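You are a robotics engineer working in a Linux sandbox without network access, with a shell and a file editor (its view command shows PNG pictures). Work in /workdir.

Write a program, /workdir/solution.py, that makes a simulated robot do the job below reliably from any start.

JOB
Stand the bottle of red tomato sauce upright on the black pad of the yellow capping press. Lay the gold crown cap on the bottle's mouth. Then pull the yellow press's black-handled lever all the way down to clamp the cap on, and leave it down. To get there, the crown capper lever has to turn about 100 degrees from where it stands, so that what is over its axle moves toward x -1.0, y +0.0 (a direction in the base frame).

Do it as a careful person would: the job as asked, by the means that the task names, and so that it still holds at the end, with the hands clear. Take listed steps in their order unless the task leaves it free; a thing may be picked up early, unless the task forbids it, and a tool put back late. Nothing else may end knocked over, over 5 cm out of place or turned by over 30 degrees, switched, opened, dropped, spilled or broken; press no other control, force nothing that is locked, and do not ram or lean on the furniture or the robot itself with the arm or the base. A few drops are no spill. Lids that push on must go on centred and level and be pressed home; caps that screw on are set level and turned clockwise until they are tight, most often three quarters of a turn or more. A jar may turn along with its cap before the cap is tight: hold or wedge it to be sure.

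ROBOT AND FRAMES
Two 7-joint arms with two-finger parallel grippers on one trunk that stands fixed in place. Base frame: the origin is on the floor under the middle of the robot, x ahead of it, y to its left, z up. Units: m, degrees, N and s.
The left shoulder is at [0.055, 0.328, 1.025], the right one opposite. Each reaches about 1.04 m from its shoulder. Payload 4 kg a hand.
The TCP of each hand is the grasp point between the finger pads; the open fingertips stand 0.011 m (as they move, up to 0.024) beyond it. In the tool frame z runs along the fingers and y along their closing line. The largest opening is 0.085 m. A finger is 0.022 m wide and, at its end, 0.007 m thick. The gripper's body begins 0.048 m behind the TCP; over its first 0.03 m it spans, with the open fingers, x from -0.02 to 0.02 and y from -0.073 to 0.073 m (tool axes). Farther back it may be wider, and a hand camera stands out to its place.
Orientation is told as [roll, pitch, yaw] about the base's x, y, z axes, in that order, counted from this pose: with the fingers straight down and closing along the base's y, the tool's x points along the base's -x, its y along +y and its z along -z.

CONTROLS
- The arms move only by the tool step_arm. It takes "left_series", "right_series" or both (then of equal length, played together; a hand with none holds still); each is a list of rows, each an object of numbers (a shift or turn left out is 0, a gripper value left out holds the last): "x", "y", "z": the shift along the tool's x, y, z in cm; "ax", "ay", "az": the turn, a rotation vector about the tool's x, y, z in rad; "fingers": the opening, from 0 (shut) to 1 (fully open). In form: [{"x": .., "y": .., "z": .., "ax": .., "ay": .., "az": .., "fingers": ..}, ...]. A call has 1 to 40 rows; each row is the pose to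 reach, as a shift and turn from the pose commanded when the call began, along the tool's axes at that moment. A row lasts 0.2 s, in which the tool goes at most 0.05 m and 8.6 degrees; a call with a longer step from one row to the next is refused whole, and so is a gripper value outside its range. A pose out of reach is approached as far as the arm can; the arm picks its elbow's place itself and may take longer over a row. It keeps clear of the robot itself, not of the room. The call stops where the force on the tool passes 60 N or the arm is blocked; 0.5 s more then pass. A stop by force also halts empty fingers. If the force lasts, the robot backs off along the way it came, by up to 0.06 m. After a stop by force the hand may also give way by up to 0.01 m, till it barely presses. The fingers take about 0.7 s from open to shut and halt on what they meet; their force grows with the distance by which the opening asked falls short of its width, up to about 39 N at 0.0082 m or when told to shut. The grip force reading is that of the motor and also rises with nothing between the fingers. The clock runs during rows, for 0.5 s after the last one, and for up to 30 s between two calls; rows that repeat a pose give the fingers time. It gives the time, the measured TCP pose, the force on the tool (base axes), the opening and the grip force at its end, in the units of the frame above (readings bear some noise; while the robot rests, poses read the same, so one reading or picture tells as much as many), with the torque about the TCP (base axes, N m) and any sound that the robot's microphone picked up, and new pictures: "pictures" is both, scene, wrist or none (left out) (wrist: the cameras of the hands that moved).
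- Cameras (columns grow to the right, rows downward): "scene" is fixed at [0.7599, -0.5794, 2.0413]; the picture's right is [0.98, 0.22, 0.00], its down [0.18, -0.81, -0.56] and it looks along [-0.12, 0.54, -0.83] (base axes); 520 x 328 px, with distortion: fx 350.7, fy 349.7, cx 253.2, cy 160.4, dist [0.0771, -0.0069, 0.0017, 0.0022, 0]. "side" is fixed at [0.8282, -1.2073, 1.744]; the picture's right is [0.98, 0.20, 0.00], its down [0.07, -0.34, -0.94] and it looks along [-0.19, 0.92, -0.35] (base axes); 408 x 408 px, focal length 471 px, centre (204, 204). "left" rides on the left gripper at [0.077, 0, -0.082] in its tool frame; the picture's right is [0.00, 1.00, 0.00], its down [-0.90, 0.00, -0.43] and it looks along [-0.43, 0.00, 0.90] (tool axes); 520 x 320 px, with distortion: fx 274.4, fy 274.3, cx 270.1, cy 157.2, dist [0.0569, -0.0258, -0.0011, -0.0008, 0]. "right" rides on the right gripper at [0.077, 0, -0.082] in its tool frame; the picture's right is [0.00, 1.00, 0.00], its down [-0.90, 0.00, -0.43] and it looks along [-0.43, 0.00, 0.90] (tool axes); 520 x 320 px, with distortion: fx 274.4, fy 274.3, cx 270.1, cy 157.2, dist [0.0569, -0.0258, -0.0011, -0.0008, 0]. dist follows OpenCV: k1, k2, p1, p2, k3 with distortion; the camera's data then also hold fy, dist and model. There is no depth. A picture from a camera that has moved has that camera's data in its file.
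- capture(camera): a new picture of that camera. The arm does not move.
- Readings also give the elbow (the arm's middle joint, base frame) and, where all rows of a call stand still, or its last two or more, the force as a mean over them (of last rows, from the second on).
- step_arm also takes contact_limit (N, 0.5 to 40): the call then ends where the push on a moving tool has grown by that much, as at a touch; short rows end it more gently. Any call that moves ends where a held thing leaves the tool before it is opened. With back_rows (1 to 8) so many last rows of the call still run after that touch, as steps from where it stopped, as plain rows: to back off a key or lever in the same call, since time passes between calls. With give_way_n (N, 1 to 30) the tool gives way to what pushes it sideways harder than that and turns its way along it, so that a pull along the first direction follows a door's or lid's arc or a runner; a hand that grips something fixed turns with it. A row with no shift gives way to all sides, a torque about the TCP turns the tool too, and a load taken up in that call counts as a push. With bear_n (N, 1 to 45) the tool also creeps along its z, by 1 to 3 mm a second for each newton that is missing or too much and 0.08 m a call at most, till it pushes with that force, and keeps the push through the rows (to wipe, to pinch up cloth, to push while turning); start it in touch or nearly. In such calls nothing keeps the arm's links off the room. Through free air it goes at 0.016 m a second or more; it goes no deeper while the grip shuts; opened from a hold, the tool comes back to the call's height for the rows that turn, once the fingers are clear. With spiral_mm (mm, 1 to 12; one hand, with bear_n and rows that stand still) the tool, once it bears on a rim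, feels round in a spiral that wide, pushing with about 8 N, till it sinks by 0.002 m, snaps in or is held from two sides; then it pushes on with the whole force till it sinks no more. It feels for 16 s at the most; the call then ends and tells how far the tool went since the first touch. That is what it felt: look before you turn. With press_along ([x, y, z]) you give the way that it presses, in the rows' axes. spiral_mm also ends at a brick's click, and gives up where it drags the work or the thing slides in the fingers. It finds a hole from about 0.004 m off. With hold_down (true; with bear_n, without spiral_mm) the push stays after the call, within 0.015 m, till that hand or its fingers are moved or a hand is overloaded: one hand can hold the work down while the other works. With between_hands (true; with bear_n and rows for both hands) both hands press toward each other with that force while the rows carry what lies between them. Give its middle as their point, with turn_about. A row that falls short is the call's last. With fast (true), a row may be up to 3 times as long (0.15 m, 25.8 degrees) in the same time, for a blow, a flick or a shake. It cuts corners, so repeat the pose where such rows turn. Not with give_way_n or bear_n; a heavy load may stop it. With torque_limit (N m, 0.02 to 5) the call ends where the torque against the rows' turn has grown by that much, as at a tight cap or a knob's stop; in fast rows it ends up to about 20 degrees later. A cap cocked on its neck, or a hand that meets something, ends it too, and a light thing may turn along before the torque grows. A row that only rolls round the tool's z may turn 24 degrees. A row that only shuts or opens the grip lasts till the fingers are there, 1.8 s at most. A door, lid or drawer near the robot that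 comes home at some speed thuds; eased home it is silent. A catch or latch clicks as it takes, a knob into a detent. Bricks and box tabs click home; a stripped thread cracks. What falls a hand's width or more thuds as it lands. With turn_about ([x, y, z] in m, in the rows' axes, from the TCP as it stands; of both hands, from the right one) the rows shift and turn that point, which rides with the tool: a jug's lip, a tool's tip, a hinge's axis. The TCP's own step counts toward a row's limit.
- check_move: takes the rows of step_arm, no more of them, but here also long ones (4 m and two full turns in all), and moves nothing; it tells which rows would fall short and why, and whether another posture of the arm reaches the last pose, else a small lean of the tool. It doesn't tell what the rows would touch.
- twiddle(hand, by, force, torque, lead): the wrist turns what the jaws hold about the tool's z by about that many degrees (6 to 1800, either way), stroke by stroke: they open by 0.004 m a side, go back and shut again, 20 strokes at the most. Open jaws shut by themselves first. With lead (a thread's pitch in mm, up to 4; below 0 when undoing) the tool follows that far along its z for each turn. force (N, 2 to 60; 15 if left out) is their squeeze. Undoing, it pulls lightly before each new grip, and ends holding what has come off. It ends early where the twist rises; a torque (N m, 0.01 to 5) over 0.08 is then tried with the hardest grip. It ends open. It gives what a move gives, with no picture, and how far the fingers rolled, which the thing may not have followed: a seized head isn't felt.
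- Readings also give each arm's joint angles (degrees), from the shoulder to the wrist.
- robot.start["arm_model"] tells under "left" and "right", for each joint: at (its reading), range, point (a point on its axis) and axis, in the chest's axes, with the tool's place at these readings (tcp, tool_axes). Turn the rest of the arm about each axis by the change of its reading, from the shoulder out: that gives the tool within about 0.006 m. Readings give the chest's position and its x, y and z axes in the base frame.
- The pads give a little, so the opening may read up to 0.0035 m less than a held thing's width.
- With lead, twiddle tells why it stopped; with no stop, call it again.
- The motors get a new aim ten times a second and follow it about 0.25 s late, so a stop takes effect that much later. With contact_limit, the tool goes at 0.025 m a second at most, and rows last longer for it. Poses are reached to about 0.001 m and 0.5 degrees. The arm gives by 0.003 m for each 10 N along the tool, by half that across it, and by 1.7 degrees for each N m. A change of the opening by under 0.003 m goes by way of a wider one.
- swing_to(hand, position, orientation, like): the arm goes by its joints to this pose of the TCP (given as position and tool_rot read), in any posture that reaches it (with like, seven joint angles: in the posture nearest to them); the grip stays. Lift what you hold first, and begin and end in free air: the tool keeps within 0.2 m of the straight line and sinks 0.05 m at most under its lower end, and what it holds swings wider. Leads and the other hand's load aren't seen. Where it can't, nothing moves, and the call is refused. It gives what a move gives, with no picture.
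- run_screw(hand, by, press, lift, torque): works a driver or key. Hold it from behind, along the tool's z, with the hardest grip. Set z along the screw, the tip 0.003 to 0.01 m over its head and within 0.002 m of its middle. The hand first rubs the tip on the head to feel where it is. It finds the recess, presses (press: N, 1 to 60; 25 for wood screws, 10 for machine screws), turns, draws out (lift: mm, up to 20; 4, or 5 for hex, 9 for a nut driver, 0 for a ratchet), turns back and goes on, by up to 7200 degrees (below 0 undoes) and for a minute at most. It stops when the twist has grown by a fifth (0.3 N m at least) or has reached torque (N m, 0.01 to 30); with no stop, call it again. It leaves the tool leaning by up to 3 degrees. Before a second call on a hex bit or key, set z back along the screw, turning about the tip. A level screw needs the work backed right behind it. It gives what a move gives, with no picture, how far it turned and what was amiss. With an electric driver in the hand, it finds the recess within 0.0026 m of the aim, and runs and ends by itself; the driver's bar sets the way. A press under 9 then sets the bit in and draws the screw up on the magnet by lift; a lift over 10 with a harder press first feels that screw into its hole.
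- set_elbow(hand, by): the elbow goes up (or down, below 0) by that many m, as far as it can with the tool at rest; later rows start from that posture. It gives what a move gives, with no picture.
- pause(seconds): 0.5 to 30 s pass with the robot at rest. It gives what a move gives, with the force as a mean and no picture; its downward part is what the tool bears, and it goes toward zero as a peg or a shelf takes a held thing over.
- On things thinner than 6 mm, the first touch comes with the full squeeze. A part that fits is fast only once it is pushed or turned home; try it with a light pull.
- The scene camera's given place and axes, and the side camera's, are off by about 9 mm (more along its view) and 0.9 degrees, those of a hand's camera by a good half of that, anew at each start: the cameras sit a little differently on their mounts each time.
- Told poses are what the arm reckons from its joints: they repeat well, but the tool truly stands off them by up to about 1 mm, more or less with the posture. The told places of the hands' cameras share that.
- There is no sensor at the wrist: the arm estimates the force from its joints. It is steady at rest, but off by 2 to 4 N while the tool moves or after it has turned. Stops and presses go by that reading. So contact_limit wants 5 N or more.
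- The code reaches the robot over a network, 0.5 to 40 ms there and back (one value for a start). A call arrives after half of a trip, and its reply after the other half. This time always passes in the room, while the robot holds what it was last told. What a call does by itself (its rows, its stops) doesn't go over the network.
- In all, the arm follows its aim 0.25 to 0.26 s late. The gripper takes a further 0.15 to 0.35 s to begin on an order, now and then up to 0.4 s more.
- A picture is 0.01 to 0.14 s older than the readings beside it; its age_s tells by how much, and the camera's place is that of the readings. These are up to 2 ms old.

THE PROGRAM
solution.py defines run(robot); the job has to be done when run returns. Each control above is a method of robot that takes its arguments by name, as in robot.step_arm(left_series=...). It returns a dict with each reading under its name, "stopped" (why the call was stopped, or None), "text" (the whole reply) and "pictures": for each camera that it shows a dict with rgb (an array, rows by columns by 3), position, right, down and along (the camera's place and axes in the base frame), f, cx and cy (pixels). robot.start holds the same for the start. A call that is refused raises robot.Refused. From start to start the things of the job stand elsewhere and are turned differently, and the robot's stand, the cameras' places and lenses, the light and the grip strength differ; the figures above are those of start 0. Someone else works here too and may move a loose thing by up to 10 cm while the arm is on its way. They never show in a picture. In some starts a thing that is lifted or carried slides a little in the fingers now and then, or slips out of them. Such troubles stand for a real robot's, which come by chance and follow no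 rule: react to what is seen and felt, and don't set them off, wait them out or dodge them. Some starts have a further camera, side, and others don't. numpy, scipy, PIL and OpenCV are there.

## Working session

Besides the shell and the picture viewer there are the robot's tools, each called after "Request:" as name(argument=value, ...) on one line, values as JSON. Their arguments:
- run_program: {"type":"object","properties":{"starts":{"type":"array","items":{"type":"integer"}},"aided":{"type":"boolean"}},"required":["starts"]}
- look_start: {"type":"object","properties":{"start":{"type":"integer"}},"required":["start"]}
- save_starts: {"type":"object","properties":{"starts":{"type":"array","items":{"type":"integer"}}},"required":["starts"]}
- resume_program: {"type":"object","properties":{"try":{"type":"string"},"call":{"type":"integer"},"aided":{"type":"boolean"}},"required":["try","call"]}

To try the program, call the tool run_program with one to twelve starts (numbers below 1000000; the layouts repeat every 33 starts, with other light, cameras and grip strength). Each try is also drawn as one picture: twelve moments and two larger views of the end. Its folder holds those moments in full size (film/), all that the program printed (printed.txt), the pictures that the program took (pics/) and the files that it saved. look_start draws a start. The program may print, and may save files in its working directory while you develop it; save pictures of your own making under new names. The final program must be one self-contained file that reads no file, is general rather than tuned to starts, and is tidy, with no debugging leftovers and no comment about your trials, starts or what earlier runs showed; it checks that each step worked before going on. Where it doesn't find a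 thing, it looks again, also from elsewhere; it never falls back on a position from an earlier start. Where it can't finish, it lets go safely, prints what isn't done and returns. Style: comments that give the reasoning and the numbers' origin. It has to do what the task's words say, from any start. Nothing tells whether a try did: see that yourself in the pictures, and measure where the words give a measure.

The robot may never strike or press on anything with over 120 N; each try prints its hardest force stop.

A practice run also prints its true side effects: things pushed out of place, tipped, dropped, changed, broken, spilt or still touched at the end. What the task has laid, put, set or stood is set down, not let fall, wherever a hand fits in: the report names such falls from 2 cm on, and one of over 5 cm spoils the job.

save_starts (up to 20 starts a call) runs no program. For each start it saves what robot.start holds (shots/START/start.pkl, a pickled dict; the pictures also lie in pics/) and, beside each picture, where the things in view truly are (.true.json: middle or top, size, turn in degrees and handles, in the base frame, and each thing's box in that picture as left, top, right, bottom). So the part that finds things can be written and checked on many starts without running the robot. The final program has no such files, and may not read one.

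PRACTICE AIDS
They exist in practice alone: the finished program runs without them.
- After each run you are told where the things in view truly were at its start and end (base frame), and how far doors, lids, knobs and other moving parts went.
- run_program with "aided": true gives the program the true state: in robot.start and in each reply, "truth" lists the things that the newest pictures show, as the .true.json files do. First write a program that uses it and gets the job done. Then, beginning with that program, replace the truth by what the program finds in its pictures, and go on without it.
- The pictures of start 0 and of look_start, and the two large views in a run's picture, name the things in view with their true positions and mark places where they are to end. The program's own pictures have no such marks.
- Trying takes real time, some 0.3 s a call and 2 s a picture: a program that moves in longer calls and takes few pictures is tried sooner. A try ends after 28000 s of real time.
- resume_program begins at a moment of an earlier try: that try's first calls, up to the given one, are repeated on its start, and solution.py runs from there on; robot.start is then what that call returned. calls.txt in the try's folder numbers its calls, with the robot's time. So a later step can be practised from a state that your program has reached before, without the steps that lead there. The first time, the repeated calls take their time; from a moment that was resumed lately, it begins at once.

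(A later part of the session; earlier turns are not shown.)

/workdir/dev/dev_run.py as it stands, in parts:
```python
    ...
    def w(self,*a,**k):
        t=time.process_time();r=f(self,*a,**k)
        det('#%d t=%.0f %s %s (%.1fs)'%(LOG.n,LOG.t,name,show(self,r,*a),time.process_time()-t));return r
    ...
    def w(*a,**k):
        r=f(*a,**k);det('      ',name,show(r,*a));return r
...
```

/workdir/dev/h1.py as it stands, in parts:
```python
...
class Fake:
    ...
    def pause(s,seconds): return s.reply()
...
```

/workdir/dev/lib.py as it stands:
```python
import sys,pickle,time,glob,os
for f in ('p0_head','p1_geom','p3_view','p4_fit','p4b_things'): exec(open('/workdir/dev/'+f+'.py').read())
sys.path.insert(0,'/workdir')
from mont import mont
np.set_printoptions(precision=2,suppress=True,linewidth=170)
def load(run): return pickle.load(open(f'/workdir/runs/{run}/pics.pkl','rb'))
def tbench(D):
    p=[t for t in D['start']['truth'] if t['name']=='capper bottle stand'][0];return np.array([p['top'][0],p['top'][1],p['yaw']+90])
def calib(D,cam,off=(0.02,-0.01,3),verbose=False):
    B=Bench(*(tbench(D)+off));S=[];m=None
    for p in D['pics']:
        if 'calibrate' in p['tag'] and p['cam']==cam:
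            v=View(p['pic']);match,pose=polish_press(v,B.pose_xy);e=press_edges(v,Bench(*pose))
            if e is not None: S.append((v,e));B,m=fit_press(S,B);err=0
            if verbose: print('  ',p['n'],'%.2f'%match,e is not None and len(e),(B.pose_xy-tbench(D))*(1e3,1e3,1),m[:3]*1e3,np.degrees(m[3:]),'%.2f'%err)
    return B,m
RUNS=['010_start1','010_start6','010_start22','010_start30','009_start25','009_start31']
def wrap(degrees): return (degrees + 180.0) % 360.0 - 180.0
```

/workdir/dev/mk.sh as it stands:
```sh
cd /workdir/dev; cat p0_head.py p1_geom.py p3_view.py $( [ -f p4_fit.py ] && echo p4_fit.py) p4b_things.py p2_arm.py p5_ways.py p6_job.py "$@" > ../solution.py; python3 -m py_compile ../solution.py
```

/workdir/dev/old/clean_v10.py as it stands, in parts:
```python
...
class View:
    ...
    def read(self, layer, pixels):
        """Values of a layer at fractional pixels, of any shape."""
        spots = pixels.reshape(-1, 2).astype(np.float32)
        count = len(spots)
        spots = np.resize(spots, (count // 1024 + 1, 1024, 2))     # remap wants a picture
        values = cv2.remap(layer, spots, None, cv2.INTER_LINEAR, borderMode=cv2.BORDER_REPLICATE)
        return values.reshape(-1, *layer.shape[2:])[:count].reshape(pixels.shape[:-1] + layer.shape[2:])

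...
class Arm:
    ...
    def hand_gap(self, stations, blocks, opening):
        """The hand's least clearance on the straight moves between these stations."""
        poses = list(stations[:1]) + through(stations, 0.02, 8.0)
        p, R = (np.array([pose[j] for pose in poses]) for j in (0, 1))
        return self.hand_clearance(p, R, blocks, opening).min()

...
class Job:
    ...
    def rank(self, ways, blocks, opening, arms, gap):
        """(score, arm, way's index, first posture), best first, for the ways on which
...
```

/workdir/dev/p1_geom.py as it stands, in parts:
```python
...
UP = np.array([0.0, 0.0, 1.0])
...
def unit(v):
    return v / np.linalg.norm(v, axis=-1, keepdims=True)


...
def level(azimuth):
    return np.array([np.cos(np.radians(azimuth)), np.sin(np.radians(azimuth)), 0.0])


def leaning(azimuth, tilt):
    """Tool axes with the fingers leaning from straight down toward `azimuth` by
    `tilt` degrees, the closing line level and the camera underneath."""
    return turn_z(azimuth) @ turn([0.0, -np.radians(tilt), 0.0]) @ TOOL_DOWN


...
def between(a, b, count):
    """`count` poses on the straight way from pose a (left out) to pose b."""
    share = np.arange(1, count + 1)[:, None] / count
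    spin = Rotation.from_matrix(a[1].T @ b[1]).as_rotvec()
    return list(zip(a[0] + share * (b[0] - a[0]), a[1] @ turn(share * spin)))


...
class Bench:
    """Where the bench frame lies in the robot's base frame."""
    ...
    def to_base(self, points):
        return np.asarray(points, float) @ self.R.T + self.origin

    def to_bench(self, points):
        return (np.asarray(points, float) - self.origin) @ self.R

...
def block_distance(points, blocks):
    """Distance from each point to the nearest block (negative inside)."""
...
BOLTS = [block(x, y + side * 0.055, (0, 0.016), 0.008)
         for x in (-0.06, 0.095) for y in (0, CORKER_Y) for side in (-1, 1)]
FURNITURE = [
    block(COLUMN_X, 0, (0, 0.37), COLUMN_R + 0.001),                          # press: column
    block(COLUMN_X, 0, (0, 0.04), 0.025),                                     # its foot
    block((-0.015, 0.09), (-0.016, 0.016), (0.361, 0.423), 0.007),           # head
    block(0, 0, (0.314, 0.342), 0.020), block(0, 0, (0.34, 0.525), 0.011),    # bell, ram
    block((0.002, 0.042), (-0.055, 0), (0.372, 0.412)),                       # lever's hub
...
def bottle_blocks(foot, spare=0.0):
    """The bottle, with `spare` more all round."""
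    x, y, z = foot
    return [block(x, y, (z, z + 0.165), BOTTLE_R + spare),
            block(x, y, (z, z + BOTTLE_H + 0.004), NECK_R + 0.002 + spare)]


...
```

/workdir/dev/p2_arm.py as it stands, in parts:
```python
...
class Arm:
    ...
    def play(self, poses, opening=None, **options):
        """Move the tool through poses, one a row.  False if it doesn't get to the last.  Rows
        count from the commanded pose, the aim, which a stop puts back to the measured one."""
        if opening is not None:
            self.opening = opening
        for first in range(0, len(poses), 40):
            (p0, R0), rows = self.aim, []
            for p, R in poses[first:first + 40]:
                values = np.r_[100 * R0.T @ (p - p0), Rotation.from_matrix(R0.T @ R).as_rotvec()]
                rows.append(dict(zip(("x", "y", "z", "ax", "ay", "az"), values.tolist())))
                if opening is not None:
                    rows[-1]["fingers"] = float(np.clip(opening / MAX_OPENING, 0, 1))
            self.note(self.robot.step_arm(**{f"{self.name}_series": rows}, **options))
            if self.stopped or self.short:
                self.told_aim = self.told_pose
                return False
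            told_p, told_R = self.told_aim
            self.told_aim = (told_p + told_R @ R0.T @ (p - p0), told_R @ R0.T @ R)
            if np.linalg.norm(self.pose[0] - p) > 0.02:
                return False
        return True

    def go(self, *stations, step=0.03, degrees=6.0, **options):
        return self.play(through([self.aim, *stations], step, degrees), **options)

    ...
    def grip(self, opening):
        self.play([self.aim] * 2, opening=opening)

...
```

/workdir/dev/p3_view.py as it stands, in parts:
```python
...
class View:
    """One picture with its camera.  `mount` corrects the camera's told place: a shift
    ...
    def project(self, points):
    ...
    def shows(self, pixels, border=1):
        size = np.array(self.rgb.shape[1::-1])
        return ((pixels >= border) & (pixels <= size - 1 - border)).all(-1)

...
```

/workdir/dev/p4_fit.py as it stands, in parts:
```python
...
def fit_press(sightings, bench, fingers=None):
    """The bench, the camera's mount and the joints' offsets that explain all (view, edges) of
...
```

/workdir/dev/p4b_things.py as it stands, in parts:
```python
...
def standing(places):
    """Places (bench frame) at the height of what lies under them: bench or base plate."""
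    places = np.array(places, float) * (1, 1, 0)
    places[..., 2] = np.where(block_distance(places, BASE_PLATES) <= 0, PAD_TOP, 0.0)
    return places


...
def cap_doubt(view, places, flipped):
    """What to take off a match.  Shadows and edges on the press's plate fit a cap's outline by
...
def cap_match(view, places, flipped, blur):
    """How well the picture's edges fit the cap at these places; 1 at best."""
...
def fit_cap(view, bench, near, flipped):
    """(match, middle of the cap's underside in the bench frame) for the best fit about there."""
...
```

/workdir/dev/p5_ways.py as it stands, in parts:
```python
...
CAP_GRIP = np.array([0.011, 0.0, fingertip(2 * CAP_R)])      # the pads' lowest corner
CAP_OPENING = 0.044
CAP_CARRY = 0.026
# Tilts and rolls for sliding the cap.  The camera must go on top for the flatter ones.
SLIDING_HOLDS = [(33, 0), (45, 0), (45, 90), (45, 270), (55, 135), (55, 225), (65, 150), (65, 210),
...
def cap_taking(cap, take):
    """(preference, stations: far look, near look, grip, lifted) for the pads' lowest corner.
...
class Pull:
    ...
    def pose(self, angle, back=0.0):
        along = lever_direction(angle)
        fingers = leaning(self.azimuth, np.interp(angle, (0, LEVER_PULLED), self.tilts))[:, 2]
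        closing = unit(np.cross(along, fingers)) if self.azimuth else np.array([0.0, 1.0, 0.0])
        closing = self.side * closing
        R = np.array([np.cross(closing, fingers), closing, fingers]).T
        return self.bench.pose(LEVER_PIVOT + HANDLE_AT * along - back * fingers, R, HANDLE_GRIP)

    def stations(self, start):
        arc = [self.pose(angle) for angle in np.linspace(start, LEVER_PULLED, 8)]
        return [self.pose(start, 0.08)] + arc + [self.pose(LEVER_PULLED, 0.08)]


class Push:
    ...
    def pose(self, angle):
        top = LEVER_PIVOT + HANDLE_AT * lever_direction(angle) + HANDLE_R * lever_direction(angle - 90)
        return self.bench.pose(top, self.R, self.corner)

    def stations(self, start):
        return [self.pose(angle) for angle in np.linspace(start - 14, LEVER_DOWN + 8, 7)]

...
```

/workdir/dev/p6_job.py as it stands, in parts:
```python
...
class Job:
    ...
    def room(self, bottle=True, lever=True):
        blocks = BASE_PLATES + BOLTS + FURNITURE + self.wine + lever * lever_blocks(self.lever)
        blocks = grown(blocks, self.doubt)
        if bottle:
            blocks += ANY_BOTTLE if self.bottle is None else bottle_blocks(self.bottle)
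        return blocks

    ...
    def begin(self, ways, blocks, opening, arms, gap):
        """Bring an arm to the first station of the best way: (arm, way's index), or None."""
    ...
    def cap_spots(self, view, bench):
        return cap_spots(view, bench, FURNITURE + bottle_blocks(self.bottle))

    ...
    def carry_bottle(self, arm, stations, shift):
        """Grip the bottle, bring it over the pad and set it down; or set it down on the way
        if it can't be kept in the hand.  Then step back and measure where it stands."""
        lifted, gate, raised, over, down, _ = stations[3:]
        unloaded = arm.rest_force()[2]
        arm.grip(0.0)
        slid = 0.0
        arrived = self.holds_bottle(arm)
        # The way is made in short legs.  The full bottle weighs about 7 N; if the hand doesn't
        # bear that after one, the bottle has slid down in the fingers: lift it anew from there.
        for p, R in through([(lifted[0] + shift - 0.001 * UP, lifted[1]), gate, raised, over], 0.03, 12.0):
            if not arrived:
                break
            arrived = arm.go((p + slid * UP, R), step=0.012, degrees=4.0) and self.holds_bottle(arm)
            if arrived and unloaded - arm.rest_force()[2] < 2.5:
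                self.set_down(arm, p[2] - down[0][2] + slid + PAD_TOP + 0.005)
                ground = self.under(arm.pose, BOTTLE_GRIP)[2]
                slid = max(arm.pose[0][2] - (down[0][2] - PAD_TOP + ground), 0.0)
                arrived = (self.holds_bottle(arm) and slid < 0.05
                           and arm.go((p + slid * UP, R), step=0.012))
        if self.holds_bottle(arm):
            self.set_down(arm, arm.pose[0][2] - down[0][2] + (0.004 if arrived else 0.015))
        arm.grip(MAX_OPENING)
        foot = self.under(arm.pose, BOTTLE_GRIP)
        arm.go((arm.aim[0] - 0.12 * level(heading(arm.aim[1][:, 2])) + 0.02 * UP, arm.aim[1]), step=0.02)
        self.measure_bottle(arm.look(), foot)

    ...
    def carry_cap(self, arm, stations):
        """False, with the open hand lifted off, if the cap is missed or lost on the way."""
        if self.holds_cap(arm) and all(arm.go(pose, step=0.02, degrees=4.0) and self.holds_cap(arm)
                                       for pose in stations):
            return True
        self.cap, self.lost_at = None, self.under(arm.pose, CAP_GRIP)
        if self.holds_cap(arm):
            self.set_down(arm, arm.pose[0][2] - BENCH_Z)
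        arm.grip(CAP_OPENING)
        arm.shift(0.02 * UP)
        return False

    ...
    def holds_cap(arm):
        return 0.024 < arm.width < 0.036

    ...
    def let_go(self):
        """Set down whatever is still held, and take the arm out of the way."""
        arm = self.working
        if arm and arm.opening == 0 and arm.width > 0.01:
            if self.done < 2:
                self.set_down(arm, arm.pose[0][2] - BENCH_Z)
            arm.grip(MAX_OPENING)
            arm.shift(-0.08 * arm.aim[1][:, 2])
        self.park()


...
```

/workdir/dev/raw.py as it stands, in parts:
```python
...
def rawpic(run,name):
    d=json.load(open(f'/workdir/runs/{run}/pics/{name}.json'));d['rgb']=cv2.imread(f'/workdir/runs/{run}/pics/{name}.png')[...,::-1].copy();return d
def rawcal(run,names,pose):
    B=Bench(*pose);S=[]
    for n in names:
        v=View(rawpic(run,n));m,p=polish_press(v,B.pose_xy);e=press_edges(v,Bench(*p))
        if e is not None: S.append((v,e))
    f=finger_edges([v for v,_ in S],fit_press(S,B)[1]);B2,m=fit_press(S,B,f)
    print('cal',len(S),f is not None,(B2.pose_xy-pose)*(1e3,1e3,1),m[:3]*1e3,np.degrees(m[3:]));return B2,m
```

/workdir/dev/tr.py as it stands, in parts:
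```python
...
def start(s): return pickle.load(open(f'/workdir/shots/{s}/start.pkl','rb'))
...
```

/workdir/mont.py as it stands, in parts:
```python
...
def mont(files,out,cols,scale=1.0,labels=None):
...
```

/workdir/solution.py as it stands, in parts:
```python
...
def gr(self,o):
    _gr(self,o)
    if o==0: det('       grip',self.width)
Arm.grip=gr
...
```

```bash
cd /workdir/dev; cat > dev_grip.py <<'E'

# ---- dev: how well do different grips hold the cap?
import time
N=60
def variant(k,rng):
    return dict(sq=(0.0,0.026,0.0285)[k%3],dx=float(rng.choice([-0.002,0,0.002])),dz=float(rng.choice([0.0003,0.0012])))
def run(robot):
    T={t['name']:t for t in robot.start['truth']};q=T['capper bottle stand']
    job=Job(robot);B=job.bench=Bench(q['top'][0],q['top'][1],q['yaw']+90);job.doubt=0
    for a in job.arms: a.exact=True;a.bench=B
    job.bottle=B.to_bench(T['sauce bottle']['centre'])*(1,1,0);job.done=1
    cap=standing(B.to_bench(T['crown cap']['centre']));S=np.array([-0.075,-0.21,0.0])
    rng=np.random.default_rng(int(abs(T['crown cap']['yaw'])))
    ways=[(0,[B.pose(p,R,CAP_GRIP) for p,R in cap_taking(cap,take)[1]+[(np.array([-0.14,cap[1],0.03]),leaning(take,45)),(np.array([-0.14,-0.2,0.03]),leaning(20,45)),(S+0.02*UP,leaning(20,45))]]) for take in range(-20,61,10)]
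    arm,i=job.begin(ways,job.room(),CAP_OPENING,job.arms[1:],0.002);st=ways[i][1]
    arm.go(*st[1:3],step=0.012);arm.grip(0);arm.go(*st[3:],step=0.015)
    arm.go(B.pose(S+0.0005*UP,leaning(20,45),CAP_GRIP),step=0.005);arm.grip(CAP_OPENING)
    R=leaning(20,45);P=lambda p,R=R:B.pose(p,R,CAP_GRIP);cap=S;out=open('grips.txt','w')
    for k in range(N):
        arm.go(P(cap+0.06*UP-0.02*level(20)))
        for tr in range(2):
            t=[t for t in robot.capture(camera=arm.name).get('truth',[]) if t['name']=='crown cap']
            if t: break
            arm.go(P(S+0.2*UP-0.05*level(20)))
        if not t or (t[0].get('tilt') or 0)>10: print('cap gone',t);break
        cap=B.to_bench(t[0]['centre'])*(1,1,0)
        if not(-0.18<cap[0]<0.1 and -0.36<cap[1]<-0.12): print('cap far',cap);break
        v=variant(k,rng);g=cap+v['dx']*level(20)
        arm.go(P(g+0.02*UP),P(g+v['dz']*UP),step=0.01);arm.grip(v['sq']);arm.play([arm.aim]*2);w0=arm.width
        up=0.012*UP
        ok=arm.go(P(g+up),P(S+up),step=0.02) and arm.width>max(v['sq']+0.0007,0.024);w1=arm.width;t0=robot.pause(seconds=0.5)['time_s']
        far=P(S+up-0.1*level(20));rows=between(P(S+up),far,4)+[far]+between(far,P(S+up),4)+[P(S+up)]
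        ok2=ok and arm.play(rows*4) and arm.width>max(v['sq']+0.0007,0.024);w2=arm.width;stop=arm.stopped
        here=B.to_bench(arm.pose[0]+arm.pose[1]@CAP_GRIP)
        print(k,v['sq'],v['dx'],v['dz'],'yaw',t[0]['yaw'],'w',w0,w1,w2,ok,ok2,(stop or '')[:90],file=out,flush=True)
        if ok2:
            arm.go(P(S+0.0008*UP,leaning(20+rng.uniform(-18,18),45)),step=0.006)
        arm.grip(CAP_OPENING);cap=here*(1,1,0)
    print('trials',k)
E
sh mk.sh dev_grip.py
```

```text
(no output)
```

Request:
run_program(starts=[10], aided=true)

```text
start 10: the program crashed; ended at 0 s after 0 calls; force stops 0; side effects: none; picture: runs/059_start10/film.png
truly, at the start (base frame, m): sauce bottle middle [0.898, -0.237, 0.97], turned -32.0 degrees; capper bottle stand top [0.736, 0.16, 0.87], turned -90.0 degrees; crown cap middle [0.642, 0.232, 0.863], turned -5.0 degrees; first sauce bottle mouth top [0.898, -0.237, 1.08], turned -32.0 degrees; crown capper lever middle [0.79, 0.116, 1.407], turned to 0.0 degrees (shut 0.0, open 105.0); brass weight middle [0.686, -0.3, 0.891], turned -90.0 degrees; brass weight middle [0.686, -0.37, 0.883], turned -90.0 degrees; brass weight middle [0.686, -0.425, 0.878], turned -90.0 degrees; crown capper ram middle [0.736, 0.16, 1.243], slid to 0.0 (shut 0.0, open 0.088); brass weight middle [0.686, -0.47, 0.874], turned -90.0 degrees; brass weight middle [0.686, -0.51, 0.871], turned -90.0 degrees
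truly, at the end (base frame, m): sauce bottle middle [0.898, -0.237, 0.97], turned -32.0 degrees; capper bottle stand top [0.736, 0.16, 0.87], turned -90.0 degrees; crown cap middle [0.642, 0.232, 0.863], turned -5.0 degrees; first sauce bottle mouth top [0.898, -0.237, 1.08], turned -32.0 degrees; crown capper lever middle [0.79, 0.116, 1.407], turned to 0.0 degrees (shut 0.0, open 105.0); brass weight middle [0.686, -0.3, 0.891], turned -90.0 degrees; brass weight middle [0.686, -0.37, 0.883], turned -90.0 degrees; brass weight middle [0.686, -0.425, 0.878], turned -90.0 degrees; crown capper ram middle [0.736, 0.16, 1.243], slid to 0.0 (shut 0.0, open 0.088); brass weight middle [0.686, -0.47, 0.874], turned -90.0 degrees; brass weight middle [0.686, -0.51, 0.871], turned -90.0 degrees
truly, parts that move: crown capper lever turns from 0 (shut) to 105 (open) degrees: 0 at the start, 0 to 0 on the way, 0 at the end; crown capper ram slides from 0 (shut) to 88 (open) mm: 0 at the start, 0 to 0 on the way, 0 at the end
Traceback (most recent call last):
  File "solution.py", line 1903, in run
    arm,i=job.begin(ways,job.room(),CAP_OPENING,job.arms[1:],0.002);st=ways[i][1]
    ^^^^^
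TypeError: cannot unpack non-iterable NoneType object
```

```bash
cd /workdir/runs; cat $(ls -d 059*)/grips.txt
```

```text
cat: 059_start10/grips.txt: No such file or directory
```

```bash
cd /workdir/dev; cat > c50.py <<'E'
import pickle,json,glob
exec(open('/workdir/old_dummy.py').read()) if False else None
exec(open('/workdir/dev/old/clean_v10.py').read())
for stn in (10,32,18):
    S0=pickle.load(open(f'/workdir/shots/{stn}/start.pkl','rb'))
    class Rb: start=S0
    T={}
    for f in glob.glob('/workdir/shots/%d/pics/*.true.json'%stn):
        j=json.load(open(f)); j=j if isinstance(j,list) else j.get('things',j)
        for t in j: T[t['name']]=t
    q=T['capper bottle stand']
    job=Job(Rb);B=job.bench=Bench(q['top'][0],q['top'][1],q['yaw']+90);job.doubt=0
    job.bottle=B.to_bench(T['sauce bottle']['centre'])*(1,1,0);job.done=1
    cap=standing(B.to_bench(T['crown cap']['centre']));S=np.array([-0.075,-0.21,0.0])
    for az in (20,0,-20):
        takes=list(range(-60,91,10))
        ways=[(0,[B.pose(p,R,CAP_GRIP) for p,R in cap_taking(cap,take)[1]+[(np.array([-0.14,cap[1],0.03]),leaning(take,45)),(np.array([-0.14,-0.2,0.03]),leaning(az,45)),(S+0.02*UP,leaning(az,45))]]) for take in takes]
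        r=job.rank(ways,job.room(),CAP_OPENING,job.arms,0.002)
        print(stn,az,cap.round(3),[(e[1].name,takes[e[2]],round(e[0],2)) for e in r[:3]],[round(float(job.arms[1].hand_gap(w[1],job.room(),CAP_OPENING)),3) for w in ways[4:10]])
E
python3 c50.py
```

```text
10 20 [-0.094  0.072  0.   ] [('left', -40, np.float64(0.78)), ('left', -30, np.float64(0.77)), ('left', -20, np.float64(0.75))] [0.017, 0.013, 0.009, 0.005, 0.004, 0.001]
10 0 [-0.094  0.072  0.   ] [('left', -20, np.float64(0.76)), ('left', -20, np.float64(0.75)), ('left', -20, np.float64(0.73))] [0.017, 0.013, 0.009, 0.005, 0.004, 0.001]
10 -20 [-0.094  0.072  0.   ] [('left', -40, np.float64(0.79)), ('left', -40, np.float64(0.78)), ('left', -20, np.float64(0.78))] [0.017, 0.013, 0.009, 0.005, 0.004, 0.001]
32 20 [-0.125  0.064  0.   ] [('right', 40, np.float64(0.82)), ('right', 40, np.float64(0.82)), ('right', 40, np.float64(0.82))] [0.037, 0.042, 0.038, 0.034, 0.03, 0.027]
32 0 [-0.125  0.064  0.   ] [('left', -40, np.float64(0.8)), ('left', -30, np.float64(0.79)), ('left', -30, np.float64(0.77))] [0.037, 0.042, 0.038, 0.034, 0.03, 0.027]
32 -20 [-0.125  0.064  0.   ] [('left', -40, np.float64(0.8)), ('left', -40, np.float64(0.8)), ('left', -60, np.float64(0.79))] [0.037, 0.042, 0.038, 0.034, 0.03, 0.027]
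18 20 [-0.035  0.173  0.   ] [] [-0.03, -0.03, -0.03, -0.03, -0.03, -0.03]
18 0 [-0.035  0.173  0.   ] [] [-0.034, -0.034, -0.034, -0.034, -0.034, -0.034]
18 -20 [-0.035  0.173  0.   ] [] [-0.035, -0.035, -0.035, -0.035, -0.035, -0.035]
```

Request:
run_program(starts=[32], aided=true)

```text
start 32: the program crashed; ended at 96 s after 52 calls; force stops 0; side effects: none; picture: runs/060_start32/film.png
truly, at the start (base frame, m): sauce bottle middle [0.959, -0.098, 0.97], turned -99.0 degrees; capper bottle stand top [0.736, 0.16, 0.87], turned -90.0 degrees; crown cap middle [0.611, 0.224, 0.863], turned 1.0 degrees; first sauce bottle mouth top [0.959, -0.098, 1.08], turned -99.0 degrees; crown capper lever middle [0.79, 0.116, 1.407], turned to 0.0 degrees (shut 0.0, open 105.0); brass weight middle [0.686, -0.3, 0.891], turned -90.0 degrees; brass weight middle [0.686, -0.37, 0.883], turned -90.0 degrees; brass weight middle [0.686, -0.425, 0.878], turned -90.0 degrees; crown capper ram middle [0.736, 0.16, 1.243], slid to 0.0 (shut 0.0, open 0.088); brass weight middle [0.686, -0.47, 0.874], turned -90.0 degrees; brass weight middle [0.686, -0.51, 0.871], turned -90.0 degrees
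truly, at the end (base frame, m): sauce bottle middle [0.959, -0.098, 0.97], turned -99.0 degrees; capper bottle stand top [0.736, 0.16, 0.87], turned -90.0 degrees; crown cap middle [0.663, -0.049, 0.863], turned 8.0 degrees; first sauce bottle mouth top [0.959, -0.098, 1.08], turned -99.0 degrees; crown capper lever middle [0.79, 0.116, 1.407], turned to 0.0 degrees (shut 0.0, open 105.0); bottling bench cap drawer middle [0.711, 0.0, 0.752], slid to 0.0 (shut 0.0, open 0.234); brass weight middle [0.686, -0.3, 0.891], turned -90.0 degrees; brass weight middle [0.686, -0.37, 0.883], turned -90.0 degrees; cork middle [0.959, 0.135, 0.88], turned -30.0 degrees; cork middle [0.999, 0.129, 0.88], turned 8.0 degrees; cork middle [0.952, 0.214, 0.88], turned -178.0 degrees; crown capper ram middle [0.736, 0.16, 1.243], slid to 0.0 (shut 0.0, open 0.088); cork middle [1.032, 0.128, 0.88], turned 10.0 degrees; left balance pan middle [0.936, -0.365, 0.966], slid to 0.0 (shut 0.0, open 0.02); cork middle [0.993, 0.212, 0.88], turned -113.0 degrees; cork middle [1.027, 0.17, 0.88], turned 97.0 degrees
truly, parts that move: crown capper lever turns from 0 (shut) to 105 (open) degrees: 0 at the start, 0 to 0 on the way, 0 at the end; crown capper ram slides from 0 (shut) to 88 (open) mm: 0 at the start, 0 to 0 on the way, 0 at the end; left balance pan slides from 0 (shut) to 20 (open) mm: 0 at the start, 0 to 0 on the way, 0 at the end; bottling bench label drawer slides from 0 (shut) to 234 (open) mm: 0 at the start, 0 to 0 on the way, 0 at the end; bottling bench cap drawer slides from 0 (shut) to 234 (open) mm: 0 at the start, 0 to 0 on the way, 0 at the end; bottling bench cork drawer slides from 0 (shut) to 234 (open) mm: 0 at the start, 0 to 0 on the way, 0 at the end
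Traceback (most recent call last):
  File "solution.py", line 1908, in run
    arm.go(P(cap+0.06*UP-0.02*level(20)))
    ~~~~~~^^^^^^^^^^^^^^^^^^^^^^^^^^^^^^^
  File "solution.py", line 1043, in go
    return self.play(through([self.aim, *stations], step, degrees), **options)
           ~~~~~~~~~^^^^^^^^^^^^^^^^^^^^^^^^^^^^^^^^^^^^^^^^^^^^^^^^^^^^^^^^^^
  File "solution.py", line 1032, in play
    self.note(self.robot.step_arm(**{f"{self.name}_series": rows}, **options))
              ~~~~~~~~~~~~~~~~~~~^^^^^^^^^^^^^^^^^^^^^^^^^^^^^^^^^^^^^^^^^^^^
Refused: row 1 steps farther than a row can; nothing moved
```

```bash
cd /workdir/runs; cat $(ls -d 060*)/grips.txt
```

```text
0 0.0 0.0 0.0012 yaw -18.0 w 0.0304 0.0304 0.0304 True True 
1 0.026 -0.002 0.0003 yaw -2.0 w 0.0319 0.0319 0.0315 True True 
2 0.0285 -0.002 0.0003 yaw 13.0 w 0.0308 0.0308 0.0308 True True 
3 0.0 -0.002 0.0012 yaw 11.0 w 0.0308 0.0308 0.0308 True True 
```

```bash
cd /workdir/dev; top -bn1 | head -15; df -h /workdir | tail -1; du -sh /workdir/runs; python3 - <<'E'
s=open('p2_arm.py').read()
old="""            self.told_aim = (told_p + told_R @ R0.T @ (p - p0), told_R @ R0.T @ R)
"""
new="""            moved = Rotation.from_matrix(told_R @ R0.T @ R)       # rounding errors would pile up
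            self.told_aim = (told_p + told_R @ R0.T @ (p - p0), moved.as_matrix())
"""
assert old in s
open('p2_arm.py','w').write(s.replace(old,new))
E
ls -l --time-style=full-iso ../runs/060_start32/pics | awk '{print $7,$9}' | grep png; ls -l --time-style=full-iso ../runs/060_start32 ../runs/058_start1026 | awk '{print $7,$9}'
```

```text
top - 20:39:01 up 16:03,  0 users,  load average: 0.03, 0.02, 0.00
Tasks: 79 total, 1 running, 78 sleep, 0 d-sleep, 0 stopped, 0 zombie
%Cpu(s):  0.0 us,  0.0 sy,  0.0 ni, 97.6 id,  2.4 wa,  0.0 hi,  0.0 si,  0.0 st 
MiB Mem :   3984.7 total,   3686.7 free,    336.7 used,    170.6 buff/cache     
MiB Swap:      0.0 total,      0.0 free,      0.0 used.   3648.0 avail Mem 

  PID USER      PR  NI    VIRT    RES    SHR S  %CPU  %MEM     TIME+ COMMAND
    1 root      10 -10   67120  14156  10076 S   0.0   0.3   2:37.45 process_a+
    2 root      20   0       0      0      0 S   0.0   0.0   0:00.01 kthreadd
    3 root      20   0       0      0      0 S   0.0   0.0   0:00.00 pool_work+
    4 root       0 -20       0      0      0 I   0.0   0.0   0:00.00 kworker/R+
    5 root       0 -20       0      0      0 I   0.0   0.0   0:00.00 kworker/R+
    6 root       0 -20       0      0      0 I   0.0   0.0   0:00.00 kworker/R+
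    7 root       0 -20       0      0      0 I   0.0   0.0   0:00.00 kworker/R+
    8 root       0 -20       0      0      0 I   0.0   0.0   0:00.00 kworker/R+
/dev/vda        252G  4.8G   77G   6% /
2.7G	/workdir/runs
00:00:00.000000000 000_left.png
00:00:00.000000000 000_right.png
00:00:00.000000000 000_scene.png
00:00:00.000000000 000_side.png
00:00:00.000000000 016_right.png
00:00:00.000000000 028_right.png
00:00:00.000000000 040_right.png
00:00:00.000000000 052_right.png
 
 
00:00:00.000000000 calls.txt
20:25:08.055395866 detail.txt
20:26:30.906684226 film
00:00:00.000000000 film.png
20:21:48.339560368 pics
20:25:33.606681809 pics.pkl
20:25:33.602162298 printed.txt
20:08:35.782239297 solution.py
20:25:33.602162298 swings.txt
 
 
 
00:00:00.000000000 calls.txt
20:38:33.790714716 film
00:00:00.000000000 film.png
20:38:06.534868357 grips.txt
20:37:17.543971736 pics
20:38:13.724280730 printed.txt
20:33:22.188930668 solution.py
```

```bash
cd /workdir/dev; python3 - <<'E'
s=open('dev_grip.py').read()
s=s.replace("N=60","N=30")
s=s.replace("""    return dict(sq=(0.0,0.026,0.0285)[k%3],dx=float(rng.choice([-0.002,0,0.002])),dz=float(rng.choice([0.0003,0.0012])))""",
"""    return dict(sq=(0.0,0.028,0.0)[k%3],rel=(0,0,18)[k%3],dx=(-0.002,0.002)[k//3%2],dz=0.0014+0.0003*(k//6))""")
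s=s.replace("v=variant(k,rng);g=cap+v['dx']*level(20)\n        arm.go(P(g+0.02*UP),P(g+v['dz']*UP),step=0.01)","v=variant(k,rng);az=20+(t[0]['yaw']+v['rel']+18)%36-18;g=cap+v['dx']*level(az);Q=leaning(az,45)\n        arm.go(P(g+0.02*UP,Q),P(g+v['dz']*UP,Q),step=0.012)")
s=s.replace("arm.play([arm.aim]*2);w0","w0").replace(";t0=robot.pause(seconds=0.5)['time_s']","").replace("rows*4","rows*2").replace("arm.go(P(g+up),P(S+up)","arm.go(P(g+up,Q),P(S+up)")
s=s.replace("print(k,v['sq'],","print(k,v['sq'],v['rel'],").replace("leaning(20+rng.uniform(-18,18),45)","R").replace("S+0.0008*UP","S+(v['dz']+0.0005)*UP")
s=s.replace("    for k in range(N):\n","    t00=time.time()\n    for k in range(N):\n        if time.time()-t00>1500: break\n")
open('dev_grip.py','w').write(s)
E
sh mk.sh dev_grip.py
```

```text
(no output)
```

Request:
run_program(starts=[32], aided=true)

```text
start 32: the program ran to its end; ended at 385 s after 245 calls; force stops 0; side effects: none; picture: runs/061_start32/film.png
truly, at the start (base frame, m): sauce bottle middle [0.959, -0.098, 0.97], turned -99.0 degrees; capper bottle stand top [0.736, 0.16, 0.87], turned -90.0 degrees; crown cap middle [0.611, 0.224, 0.863], turned 1.0 degrees; first sauce bottle mouth top [0.959, -0.098, 1.08], turned -99.0 degrees; crown capper lever middle [0.79, 0.116, 1.407], turned to 0.0 degrees (shut 0.0, open 105.0); brass weight middle [0.686, -0.3, 0.891], turned -90.0 degrees; brass weight middle [0.686, -0.37, 0.883], turned -90.0 degrees; brass weight middle [0.686, -0.425, 0.878], turned -90.0 degrees; crown capper ram middle [0.736, 0.16, 1.243], slid to 0.0 (shut 0.0, open 0.088); brass weight middle [0.686, -0.47, 0.874], turned -90.0 degrees; brass weight middle [0.686, -0.51, 0.871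], turned -90.0 degrees
truly, at the end (base frame, m): sauce bottle middle [0.959, -0.098, 0.97], turned -99.0 degrees; capper bottle stand top [0.736, 0.16, 0.87], turned -90.0 degrees; crown cap middle [0.659, -0.053, 0.863], turned 90.0 degrees; first sauce bottle mouth top [0.959, -0.098, 1.08], turned -99.0 degrees; crown capper lever middle [0.79, 0.116, 1.407], turned to 0.0 degrees (shut 0.0, open 105.0); bottling bench cap drawer middle [0.711, 0.0, 0.752], slid to 0.0 (shut 0.0, open 0.234); brass weight middle [0.686, -0.3, 0.891], turned -90.0 degrees; brass weight middle [0.686, -0.37, 0.883], turned -90.0 degrees; cork middle [0.959, 0.135, 0.88], turned -30.0 degrees; cork middle [0.999, 0.129, 0.88], turned 8.0 degrees; cork middle [0.952, 0.214, 0.88], turned -178.0 degrees; crown capper ram middle [0.736, 0.16, 1.243], slid to 0.0 (shut 0.0, open 0.088); cork middle [1.032, 0.128, 0.88], turned 10.0 degrees; left balance pan middle [0.936, -0.365, 0.966], slid to 0.0 (shut 0.0, open 0.02); cork middle [0.993, 0.212, 0.88], turned -113.0 degrees; cork middle [1.027, 0.17, 0.88], turned 97.0 degrees
truly, parts that move: crown capper lever turns from 0 (shut) to 105 (open) degrees: 0 at the start, 0 to 0 on the way, 0 at the end; crown capper ram slides from 0 (shut) to 88 (open) mm: 0 at the start, 0 to 0 on the way, 0 at the end; left balance pan slides from 0 (shut) to 20 (open) mm: 0 at the start, 0 to 0 on the way, 0 at the end; bottling bench label drawer slides from 0 (shut) to 234 (open) mm: 0 at the start, 0 to 0 on the way, 0 at the end; bottling bench cap drawer slides from 0 (shut) to 234 (open) mm: 0 at the start, 0 to 0 on the way, 0 at the end; bottling bench cork drawer slides from 0 (shut) to 234 (open) mm: 0 at the start, 0 to 0 on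 the way, 0 at the end
trials 29
```

```bash
cd /workdir/runs; cat $(ls -d 061*)/grips.txt
```

```text
0 0.0 0 -0.002 0.0014 yaw -19.0 w 0.0319 0.0319 0.0319 True True 
1 0.028 0 -0.002 0.0014 yaw -36.0 w 0.0319 0.0319 0.0319 True True 
2 0.0 18 -0.002 0.0014 yaw -36.0 w 0.0304 0.0304 0.0304 True True 
3 0.0 0 0.002 0.0014 yaw -18.0 w 0.0319 0.0319 0.0319 True True 
4 0.028 0 0.002 0.0014 yaw 0.0 w 0.0319 0.0319 0.0319 True True 
5 0.0 18 0.002 0.0014 yaw -1.0 w 0.0304 0.0304 0.0304 True True 
6 0.0 0 -0.002 0.0017 yaw -17.0 w 0.0296 0.0 0.0 False False stopped in row 2 (right hand): the held thing left the tool; the commanded pose is now the
7 0.028 0 -0.002 0.0017 yaw -19.0 w 0.0315 0.0315 0.0315 True True 
8 0.0 18 -0.002 0.0017 yaw -36.0 w 0.0304 0.0304 0.0304 True True 
9 0.0 0 0.002 0.0017 yaw -18.0 w 0.0319 0.0319 0.0319 True True 
10 0.028 0 0.002 0.0017 yaw 0.0 w 0.0319 0.0319 0.0319 True True 
11 0.0 18 0.002 0.0017 yaw -1.0 w 0.0304 0.0304 0.0304 True True 
12 0.0 0 -0.002 0.002 yaw -17.0 w 0.0315 0.0315 0.0315 True True 
13 0.028 0 -0.002 0.002 yaw 0.0 w 0.0315 0.0315 0.0315 True True 
14 0.0 18 -0.002 0.002 yaw -2.0 w 0.0304 0.0304 0.0304 True True 
15 0.0 0 0.002 0.002 yaw -18.0 w 0.0319 0.0319 0.0319 True True 
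16 0.028 0 0.002 0.002 yaw -1.0 w 0.0319 0.0319 0.0319 True True 
17 0.0 18 0.002 0.002 yaw 0.0 w 0.0304 0.0304 0.0304 True True 
18 0.0 0 -0.002 0.0023 yaw 18.0 w 0.0308 0.0 0.0 False False stopped in row 3 (right hand): the held thing left the tool; the commanded pose is now the
19 0.028 0 -0.002 0.0023 yaw 20.0 w 0.0308 0.0308 0.0308 True True 
20 0.0 18 -0.002 0.0023 yaw 36.0 w 0.0304 0.0304 0.0304 True True 
21 0.0 0 0.002 0.0023 yaw 54.0 w 0.0319 0.0319 0.0319 True True 
22 0.028 0 0.002 0.0023 yaw 73.0 w 0.0319 0.0319 0.0319 True True 
23 0.0 18 0.002 0.0023 yaw 71.0 w 0.0304 0.0304 0.0304 True True 
24 0.0 0 -0.002 0.0026 yaw 54.0 w 0.0304 0.0 0.0 False False stopped in row 3 (right hand): the held thing left the tool; the commanded pose is now the
25 0.028 0 -0.002 0.0026 yaw 51.0 w 0.0308 0.0308 0.0308 True True 
26 0.0 18 -0.002 0.0026 yaw 37.0 w 0.0304 0.0304 0.0304 True True 
27 0.0 0 0.002 0.0026 yaw 54.0 w 0.0319 0.0319 0.0319 True True 
28 0.028 0 0.002 0.0026 yaw 72.0 w 0.0319 0.0319 0.0319 True True 
29 0.0 18 0.002 0.0026 yaw 72.0 w 0.0304 0.0304 0.0304 True True 
```

```bash
cd /workdir/dev; cat raw.py; cat c40.py | head -40; ls ../runs/038_start1021/pics | grep png | tr '\n' ' '; cat ../runs/038_start1021/printed.txt
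```

```text
from lib import *
import json
def rawpic(run,name):
    d=json.load(open(f'/workdir/runs/{run}/pics/{name}.json'));d['rgb']=cv2.imread(f'/workdir/runs/{run}/pics/{name}.png')[...,::-1].copy();return d
def rawcal(run,names,pose):
    B=Bench(*pose);S=[]
    for n in names:
        v=View(rawpic(run,n));m,p=polish_press(v,B.pose_xy);e=press_edges(v,Bench(*p))
        if e is not None: S.append((v,e))
    f=finger_edges([v for v,_ in S],fit_press(S,B)[1]);B2,m=fit_press(S,B,f)
    print('cal',len(S),f is not None,(B2.pose_xy-pose)*(1e3,1e3,1),m[:3]*1e3,np.degrees(m[3:]));return B2,m
from raw import *
R=lambda s:['%03d_right'%int(x) for x in s.split()]
import raw
def rawcal(run,names,pose):
    B=Bench(*pose);S=[]
    for n in names:
        v=View(rawpic(run,n));m,p=polish_press(v,B.pose_xy);e=press_edges(v,Bench(*p))
        if e is not None: S.append((v,e))
    f=finger_edges([v for v,_ in S],fit_press(S,B)[1]);return fit_press(S,B,f)[:2]
run='033_start222';B,m=rawcal(run,R('5 9 15 20 33 37 40 49'),np.array([0.736,-0.04,0.]))
for n in R('108 131 151 154 169 184 202 204 219 250'):
    v=View(rawpic(run,n),m);near=np.array([0.001,0.001,0.01]);print(n,[(round(a,2),(b[:2]*1e3).round(1)) for a,b in(fit_bottle(v,B,near,d) for d in(0,0.004,0.04))],find_bottle(v,B,near))
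000_left.png 000_right.png 000_scene.png 000_side.png 006_right.png 011_right.png 017_right.png 022_right.png 023_scene.png 024_side.png 030_right.png 046_right.png 051_right.png 058_right.png 065_right.png 071_right.png 076_right.png 093_right.png 095_right.png 130_right.png 131_scene.png 132_side.png 137_right.png 142_right.png 146_scene.png 147_side.png 151_right.png 156_right.png 158_right.png 166_right.png 171_scene.png 172_side.png 177_right.png 184_right.png 194_right.png 199_right.png 202_right.png 207_right.png 214_right.png 221_right.png 225_right.png 229_right.png 233_scene.png 234_side.png 242_left.png 248_left.png 252_left.png 259_left.png 263_left.png 266_left.png 269_left.png 275_left.png 282_left.png 285_left.png 289_left.png 293_left.png 299_left.png 311_left.png 322_right.png 326_right.png Not done: lay the cap on its mouth; pull the lever down (the cap is not to be found on the bench).
```

```bash
cd /workdir/dev; python3 - <<'E'
s=open('raw.py').read()
s=s.replace("B2,m=fit_press(S,B,f)","B2,m=fit_press(S,B,f)[:2]")
open('raw.py','w').write(s)
E
cat > c51.py <<'E'
from raw import *
R=lambda s:['%03d_right'%int(x) for x in s.split()]
run='038_start1021'
print(1021%33)
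B,m=rawcal(run,R('6 11 17 22 46 51 58 65'),np.array([0.81,-0.09,-45.]))
true=np.array([-0.044,0.050,0.01]);ims=[];lab=[]
blocks=FURNITURE+bottle_blocks(np.array([0,0,0.01]))
for n in R('177 184 194 199 202 207 214 221 225 229 322 326'):
    v=View(rawpic(run,n),m);eye=B.to_bench(v.position)
    px=v.project(B.to_base(true));
    if not v.shows(px,10): continue
    f=fit_cap(v,B,true,False);pl=B.to_base(f[1])[None]
    print(n,'dist %.2f elev %.0f'%(np.linalg.norm(eye-true),np.degrees(np.arcsin(unit(eye-true)[2]))),'fit %.2f'%f[0],f[1]*1e3,'match %.2f doubt %.2f'%(cap_match(v,pl,False,1.0)[0],cap_doubt(v,pl,False)[0]),'bolt %.1f'%(block_distance(f[1][None],BOLTS)[0]*1e3),[(round(a,2),(b[:2]*1e3).round()) for a,b in cap_spots(v,B,blocks)])
    im=cv2.copyMakeBorder(v.picture['rgb'][...,::-1],60,60,60,60,0);x,y=px.astype(int)+60;ims.append(im[y-50:y+50,x-50:x+50].copy());lab.append(n)
mont(ims,'/workdir/t.png',5,2.5,lab)
E
python3 c51.py
```

```text
31
cal 7 True [ 0.37  1.42 -0.1 ] [-1.45  2.82  2.91] [-0.53  0.28 -0.07]
177_right dist 0.43 elev 59 fit 0.48 [-44.48  48.93  10.11] match 0.67 doubt 0.19 bolt 8.7 [(np.float64(0.53), array([-42.,  48.])), (np.float64(0.25), array([162., 388.])), (np.float64(0.21), array([-190.,  152.]))]
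184_right dist 0.35 elev 22 fit 0.10 [-43.76  64.6   10.14] match 0.10 doubt 0.00 bolt 10.9 [(np.float64(0.41), array([30., 44.])), (np.float64(0.39), array([18., 80.])), (np.float64(0.26), array([170., 284.]))]
194_right dist 0.23 elev 72 fit 0.38 [-58.94  54.5   11.17] match 0.49 doubt 0.10 bolt -4.8 [(np.float64(0.66), array([14., 52.])), (np.float64(0.37), array([126.,  40.])), (np.float64(0.35), array([-38.,  52.]))]
199_right dist 0.21 elev 40 fit 0.34 [-62.26  50.16  10.3 ] match 0.47 doubt 0.12 bolt -2.7 [(np.float64(0.3), array([158., 468.])), (np.float64(0.27), array([-42.,  48.])), (np.float64(0.25), array([ 6., 52.]))]
202_right dist 0.38 elev 28 fit 0.12 [-63.47  42.44  11.61] match 0.12 doubt 0.00 bolt 5.0 [(np.float64(0.26), array([ 318., -300.])), (np.float64(0.26), array([114., -52.])), (np.float64(0.22), array([ 26., -64.]))]
```

View /workdir/t.png

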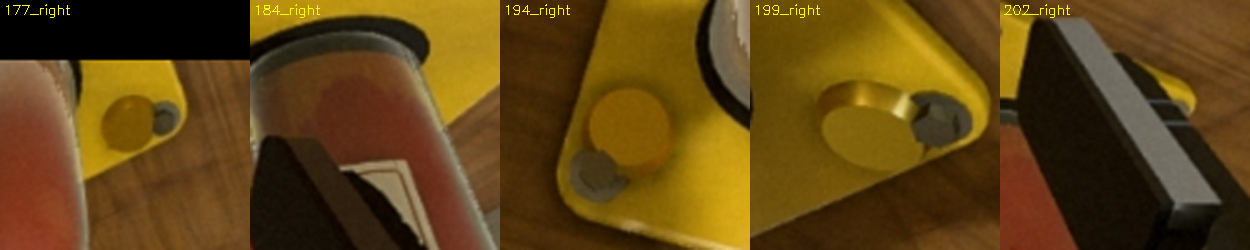

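```bash
cd /workdir/runs; for d in 038_* 045_* 050_* 058_* 061_*; do echo $d $(stat -c %y $d/solution.py | cut -c12-19) $(stat -c %y $d/printed.txt | cut -c12-19) $(stat -c %y $d/film | cut -c12-19); done
cd /workdir/dev; mkdir -p old/v10; cp p*.py old/v10/; python3 - <<'E'
s=open('p5_ways.py').read()
s=s.replace("""CAP_OPENING = 0.044
""","""CAP_OPENING = 0.044
CAP_PINCH = 0.0275        # 0.003 to 0.0045 under its width: some 15 N.  Harder, it squirts out
""")
open('p5_ways.py','w').write(s)
s=open('p6_job.py').read()
def rep(a,b):
    global s
    assert s.count(a)==1,a
    s=s.replace(a,b)
rep("""        arm.grip(0.0)
        if self.carry_cap(arm, stations[3:-2]):""","""        arm.grip(CAP_PINCH)
        if self.carry_cap(arm, stations[3:-2]):""")
rep("""            arm.grip(0.0)
            if self.carry_cap(arm, [above, over]):""","""            arm.grip(CAP_PINCH)
            if self.carry_cap(arm, [above, over]):""")
rep("arm.go(pose, step=0.02, degrees=4.0) and self.holds_cap(arm)","arm.go(pose, step=0.012, degrees=4.0) and self.holds_cap(arm)")
rep("return 0.024 < arm.width < 0.036","return CAP_PINCH + 0.0015 < arm.width < 0.036")
rep("if arm and arm.opening == 0 and arm.width > 0.01:","if arm and arm.width > arm.opening + 0.0015:")
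open('p6_job.py','w').write(s)
E
grep -n "opening\b" p6_job.py | head -30; sed -i 's/    if o==0: det/    if o<0.03: det/' dev_log.py
```

```text
038_start1003 17:16:20 17:16:21 17:30:10
038_start1010 17:14:39 17:14:40 17:26:32
038_start1012 17:13:17 17:13:18 17:27:13
038_start1015 17:16:21 17:16:22 17:30:41
038_start1021 17:16:22 17:35:42 17:36:18
038_start1026 17:14:30 17:14:31 17:33:04
038_start1029 17:13:17 17:13:17 17:30:42
038_start1033 17:14:37 17:14:38 17:27:43
038_start1046 17:13:13 17:13:13 17:25:53
038_start1047 17:13:15 17:13:16 17:24:53
045_start1026 18:22:56 18:40:34 18:41:57
045_start1033 18:23:00 18:41:06 18:42:27
050_start1026 19:30:35 19:39:59 19:41:17
058_start1026 20:08:35 20:25:33 20:26:30
061_start32 20:41:57 21:06:46 21:07:29
31:    def rank(self, ways, blocks, opening, arms, gap):
40:                        gaps[i] = arm.hand_gap(stations, blocks, opening)
74:        if arm.hand_clearance(p, R, ANY_BOTTLE, arm.opening) > 0:
80:            if (arm.hand_gap(stations, blocks, arm.opening) > 0
90:    def begin(self, ways, blocks, opening, arms, gap):
92:        ranking = self.rank(ways, blocks, opening, arms, gap)
94:            if opening < arm.opening - 0.002:       # the station is clear only for a hand so narrow
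95:                arm.grip(opening)
96:            if self.swing(arm, posture) and arm.go(ways[index][1][0], opening=opening):
100:    def begin_work(self, ways_for, blocks, opening, gap):
103:        ranking = self.rank(ways_for(self.bench), blocks, opening, self.arms, gap)
108:                begun = self.begin(ways, blocks, opening, [arm], gap)
283:                if arm.hand_gap(ahead, blocks, arm.opening) > 0 and arm.go(ahead[0], step=0.012):
505:        arm.go(away, opening=0.0)
584:        if arm and arm.width > arm.opening + 0.0015:
```

```bash
cd /workdir/dev; sh mk.sh dev_log.py dev_run.py; python3 -m py_compile ../solution.py
```

```text
(no output)
```

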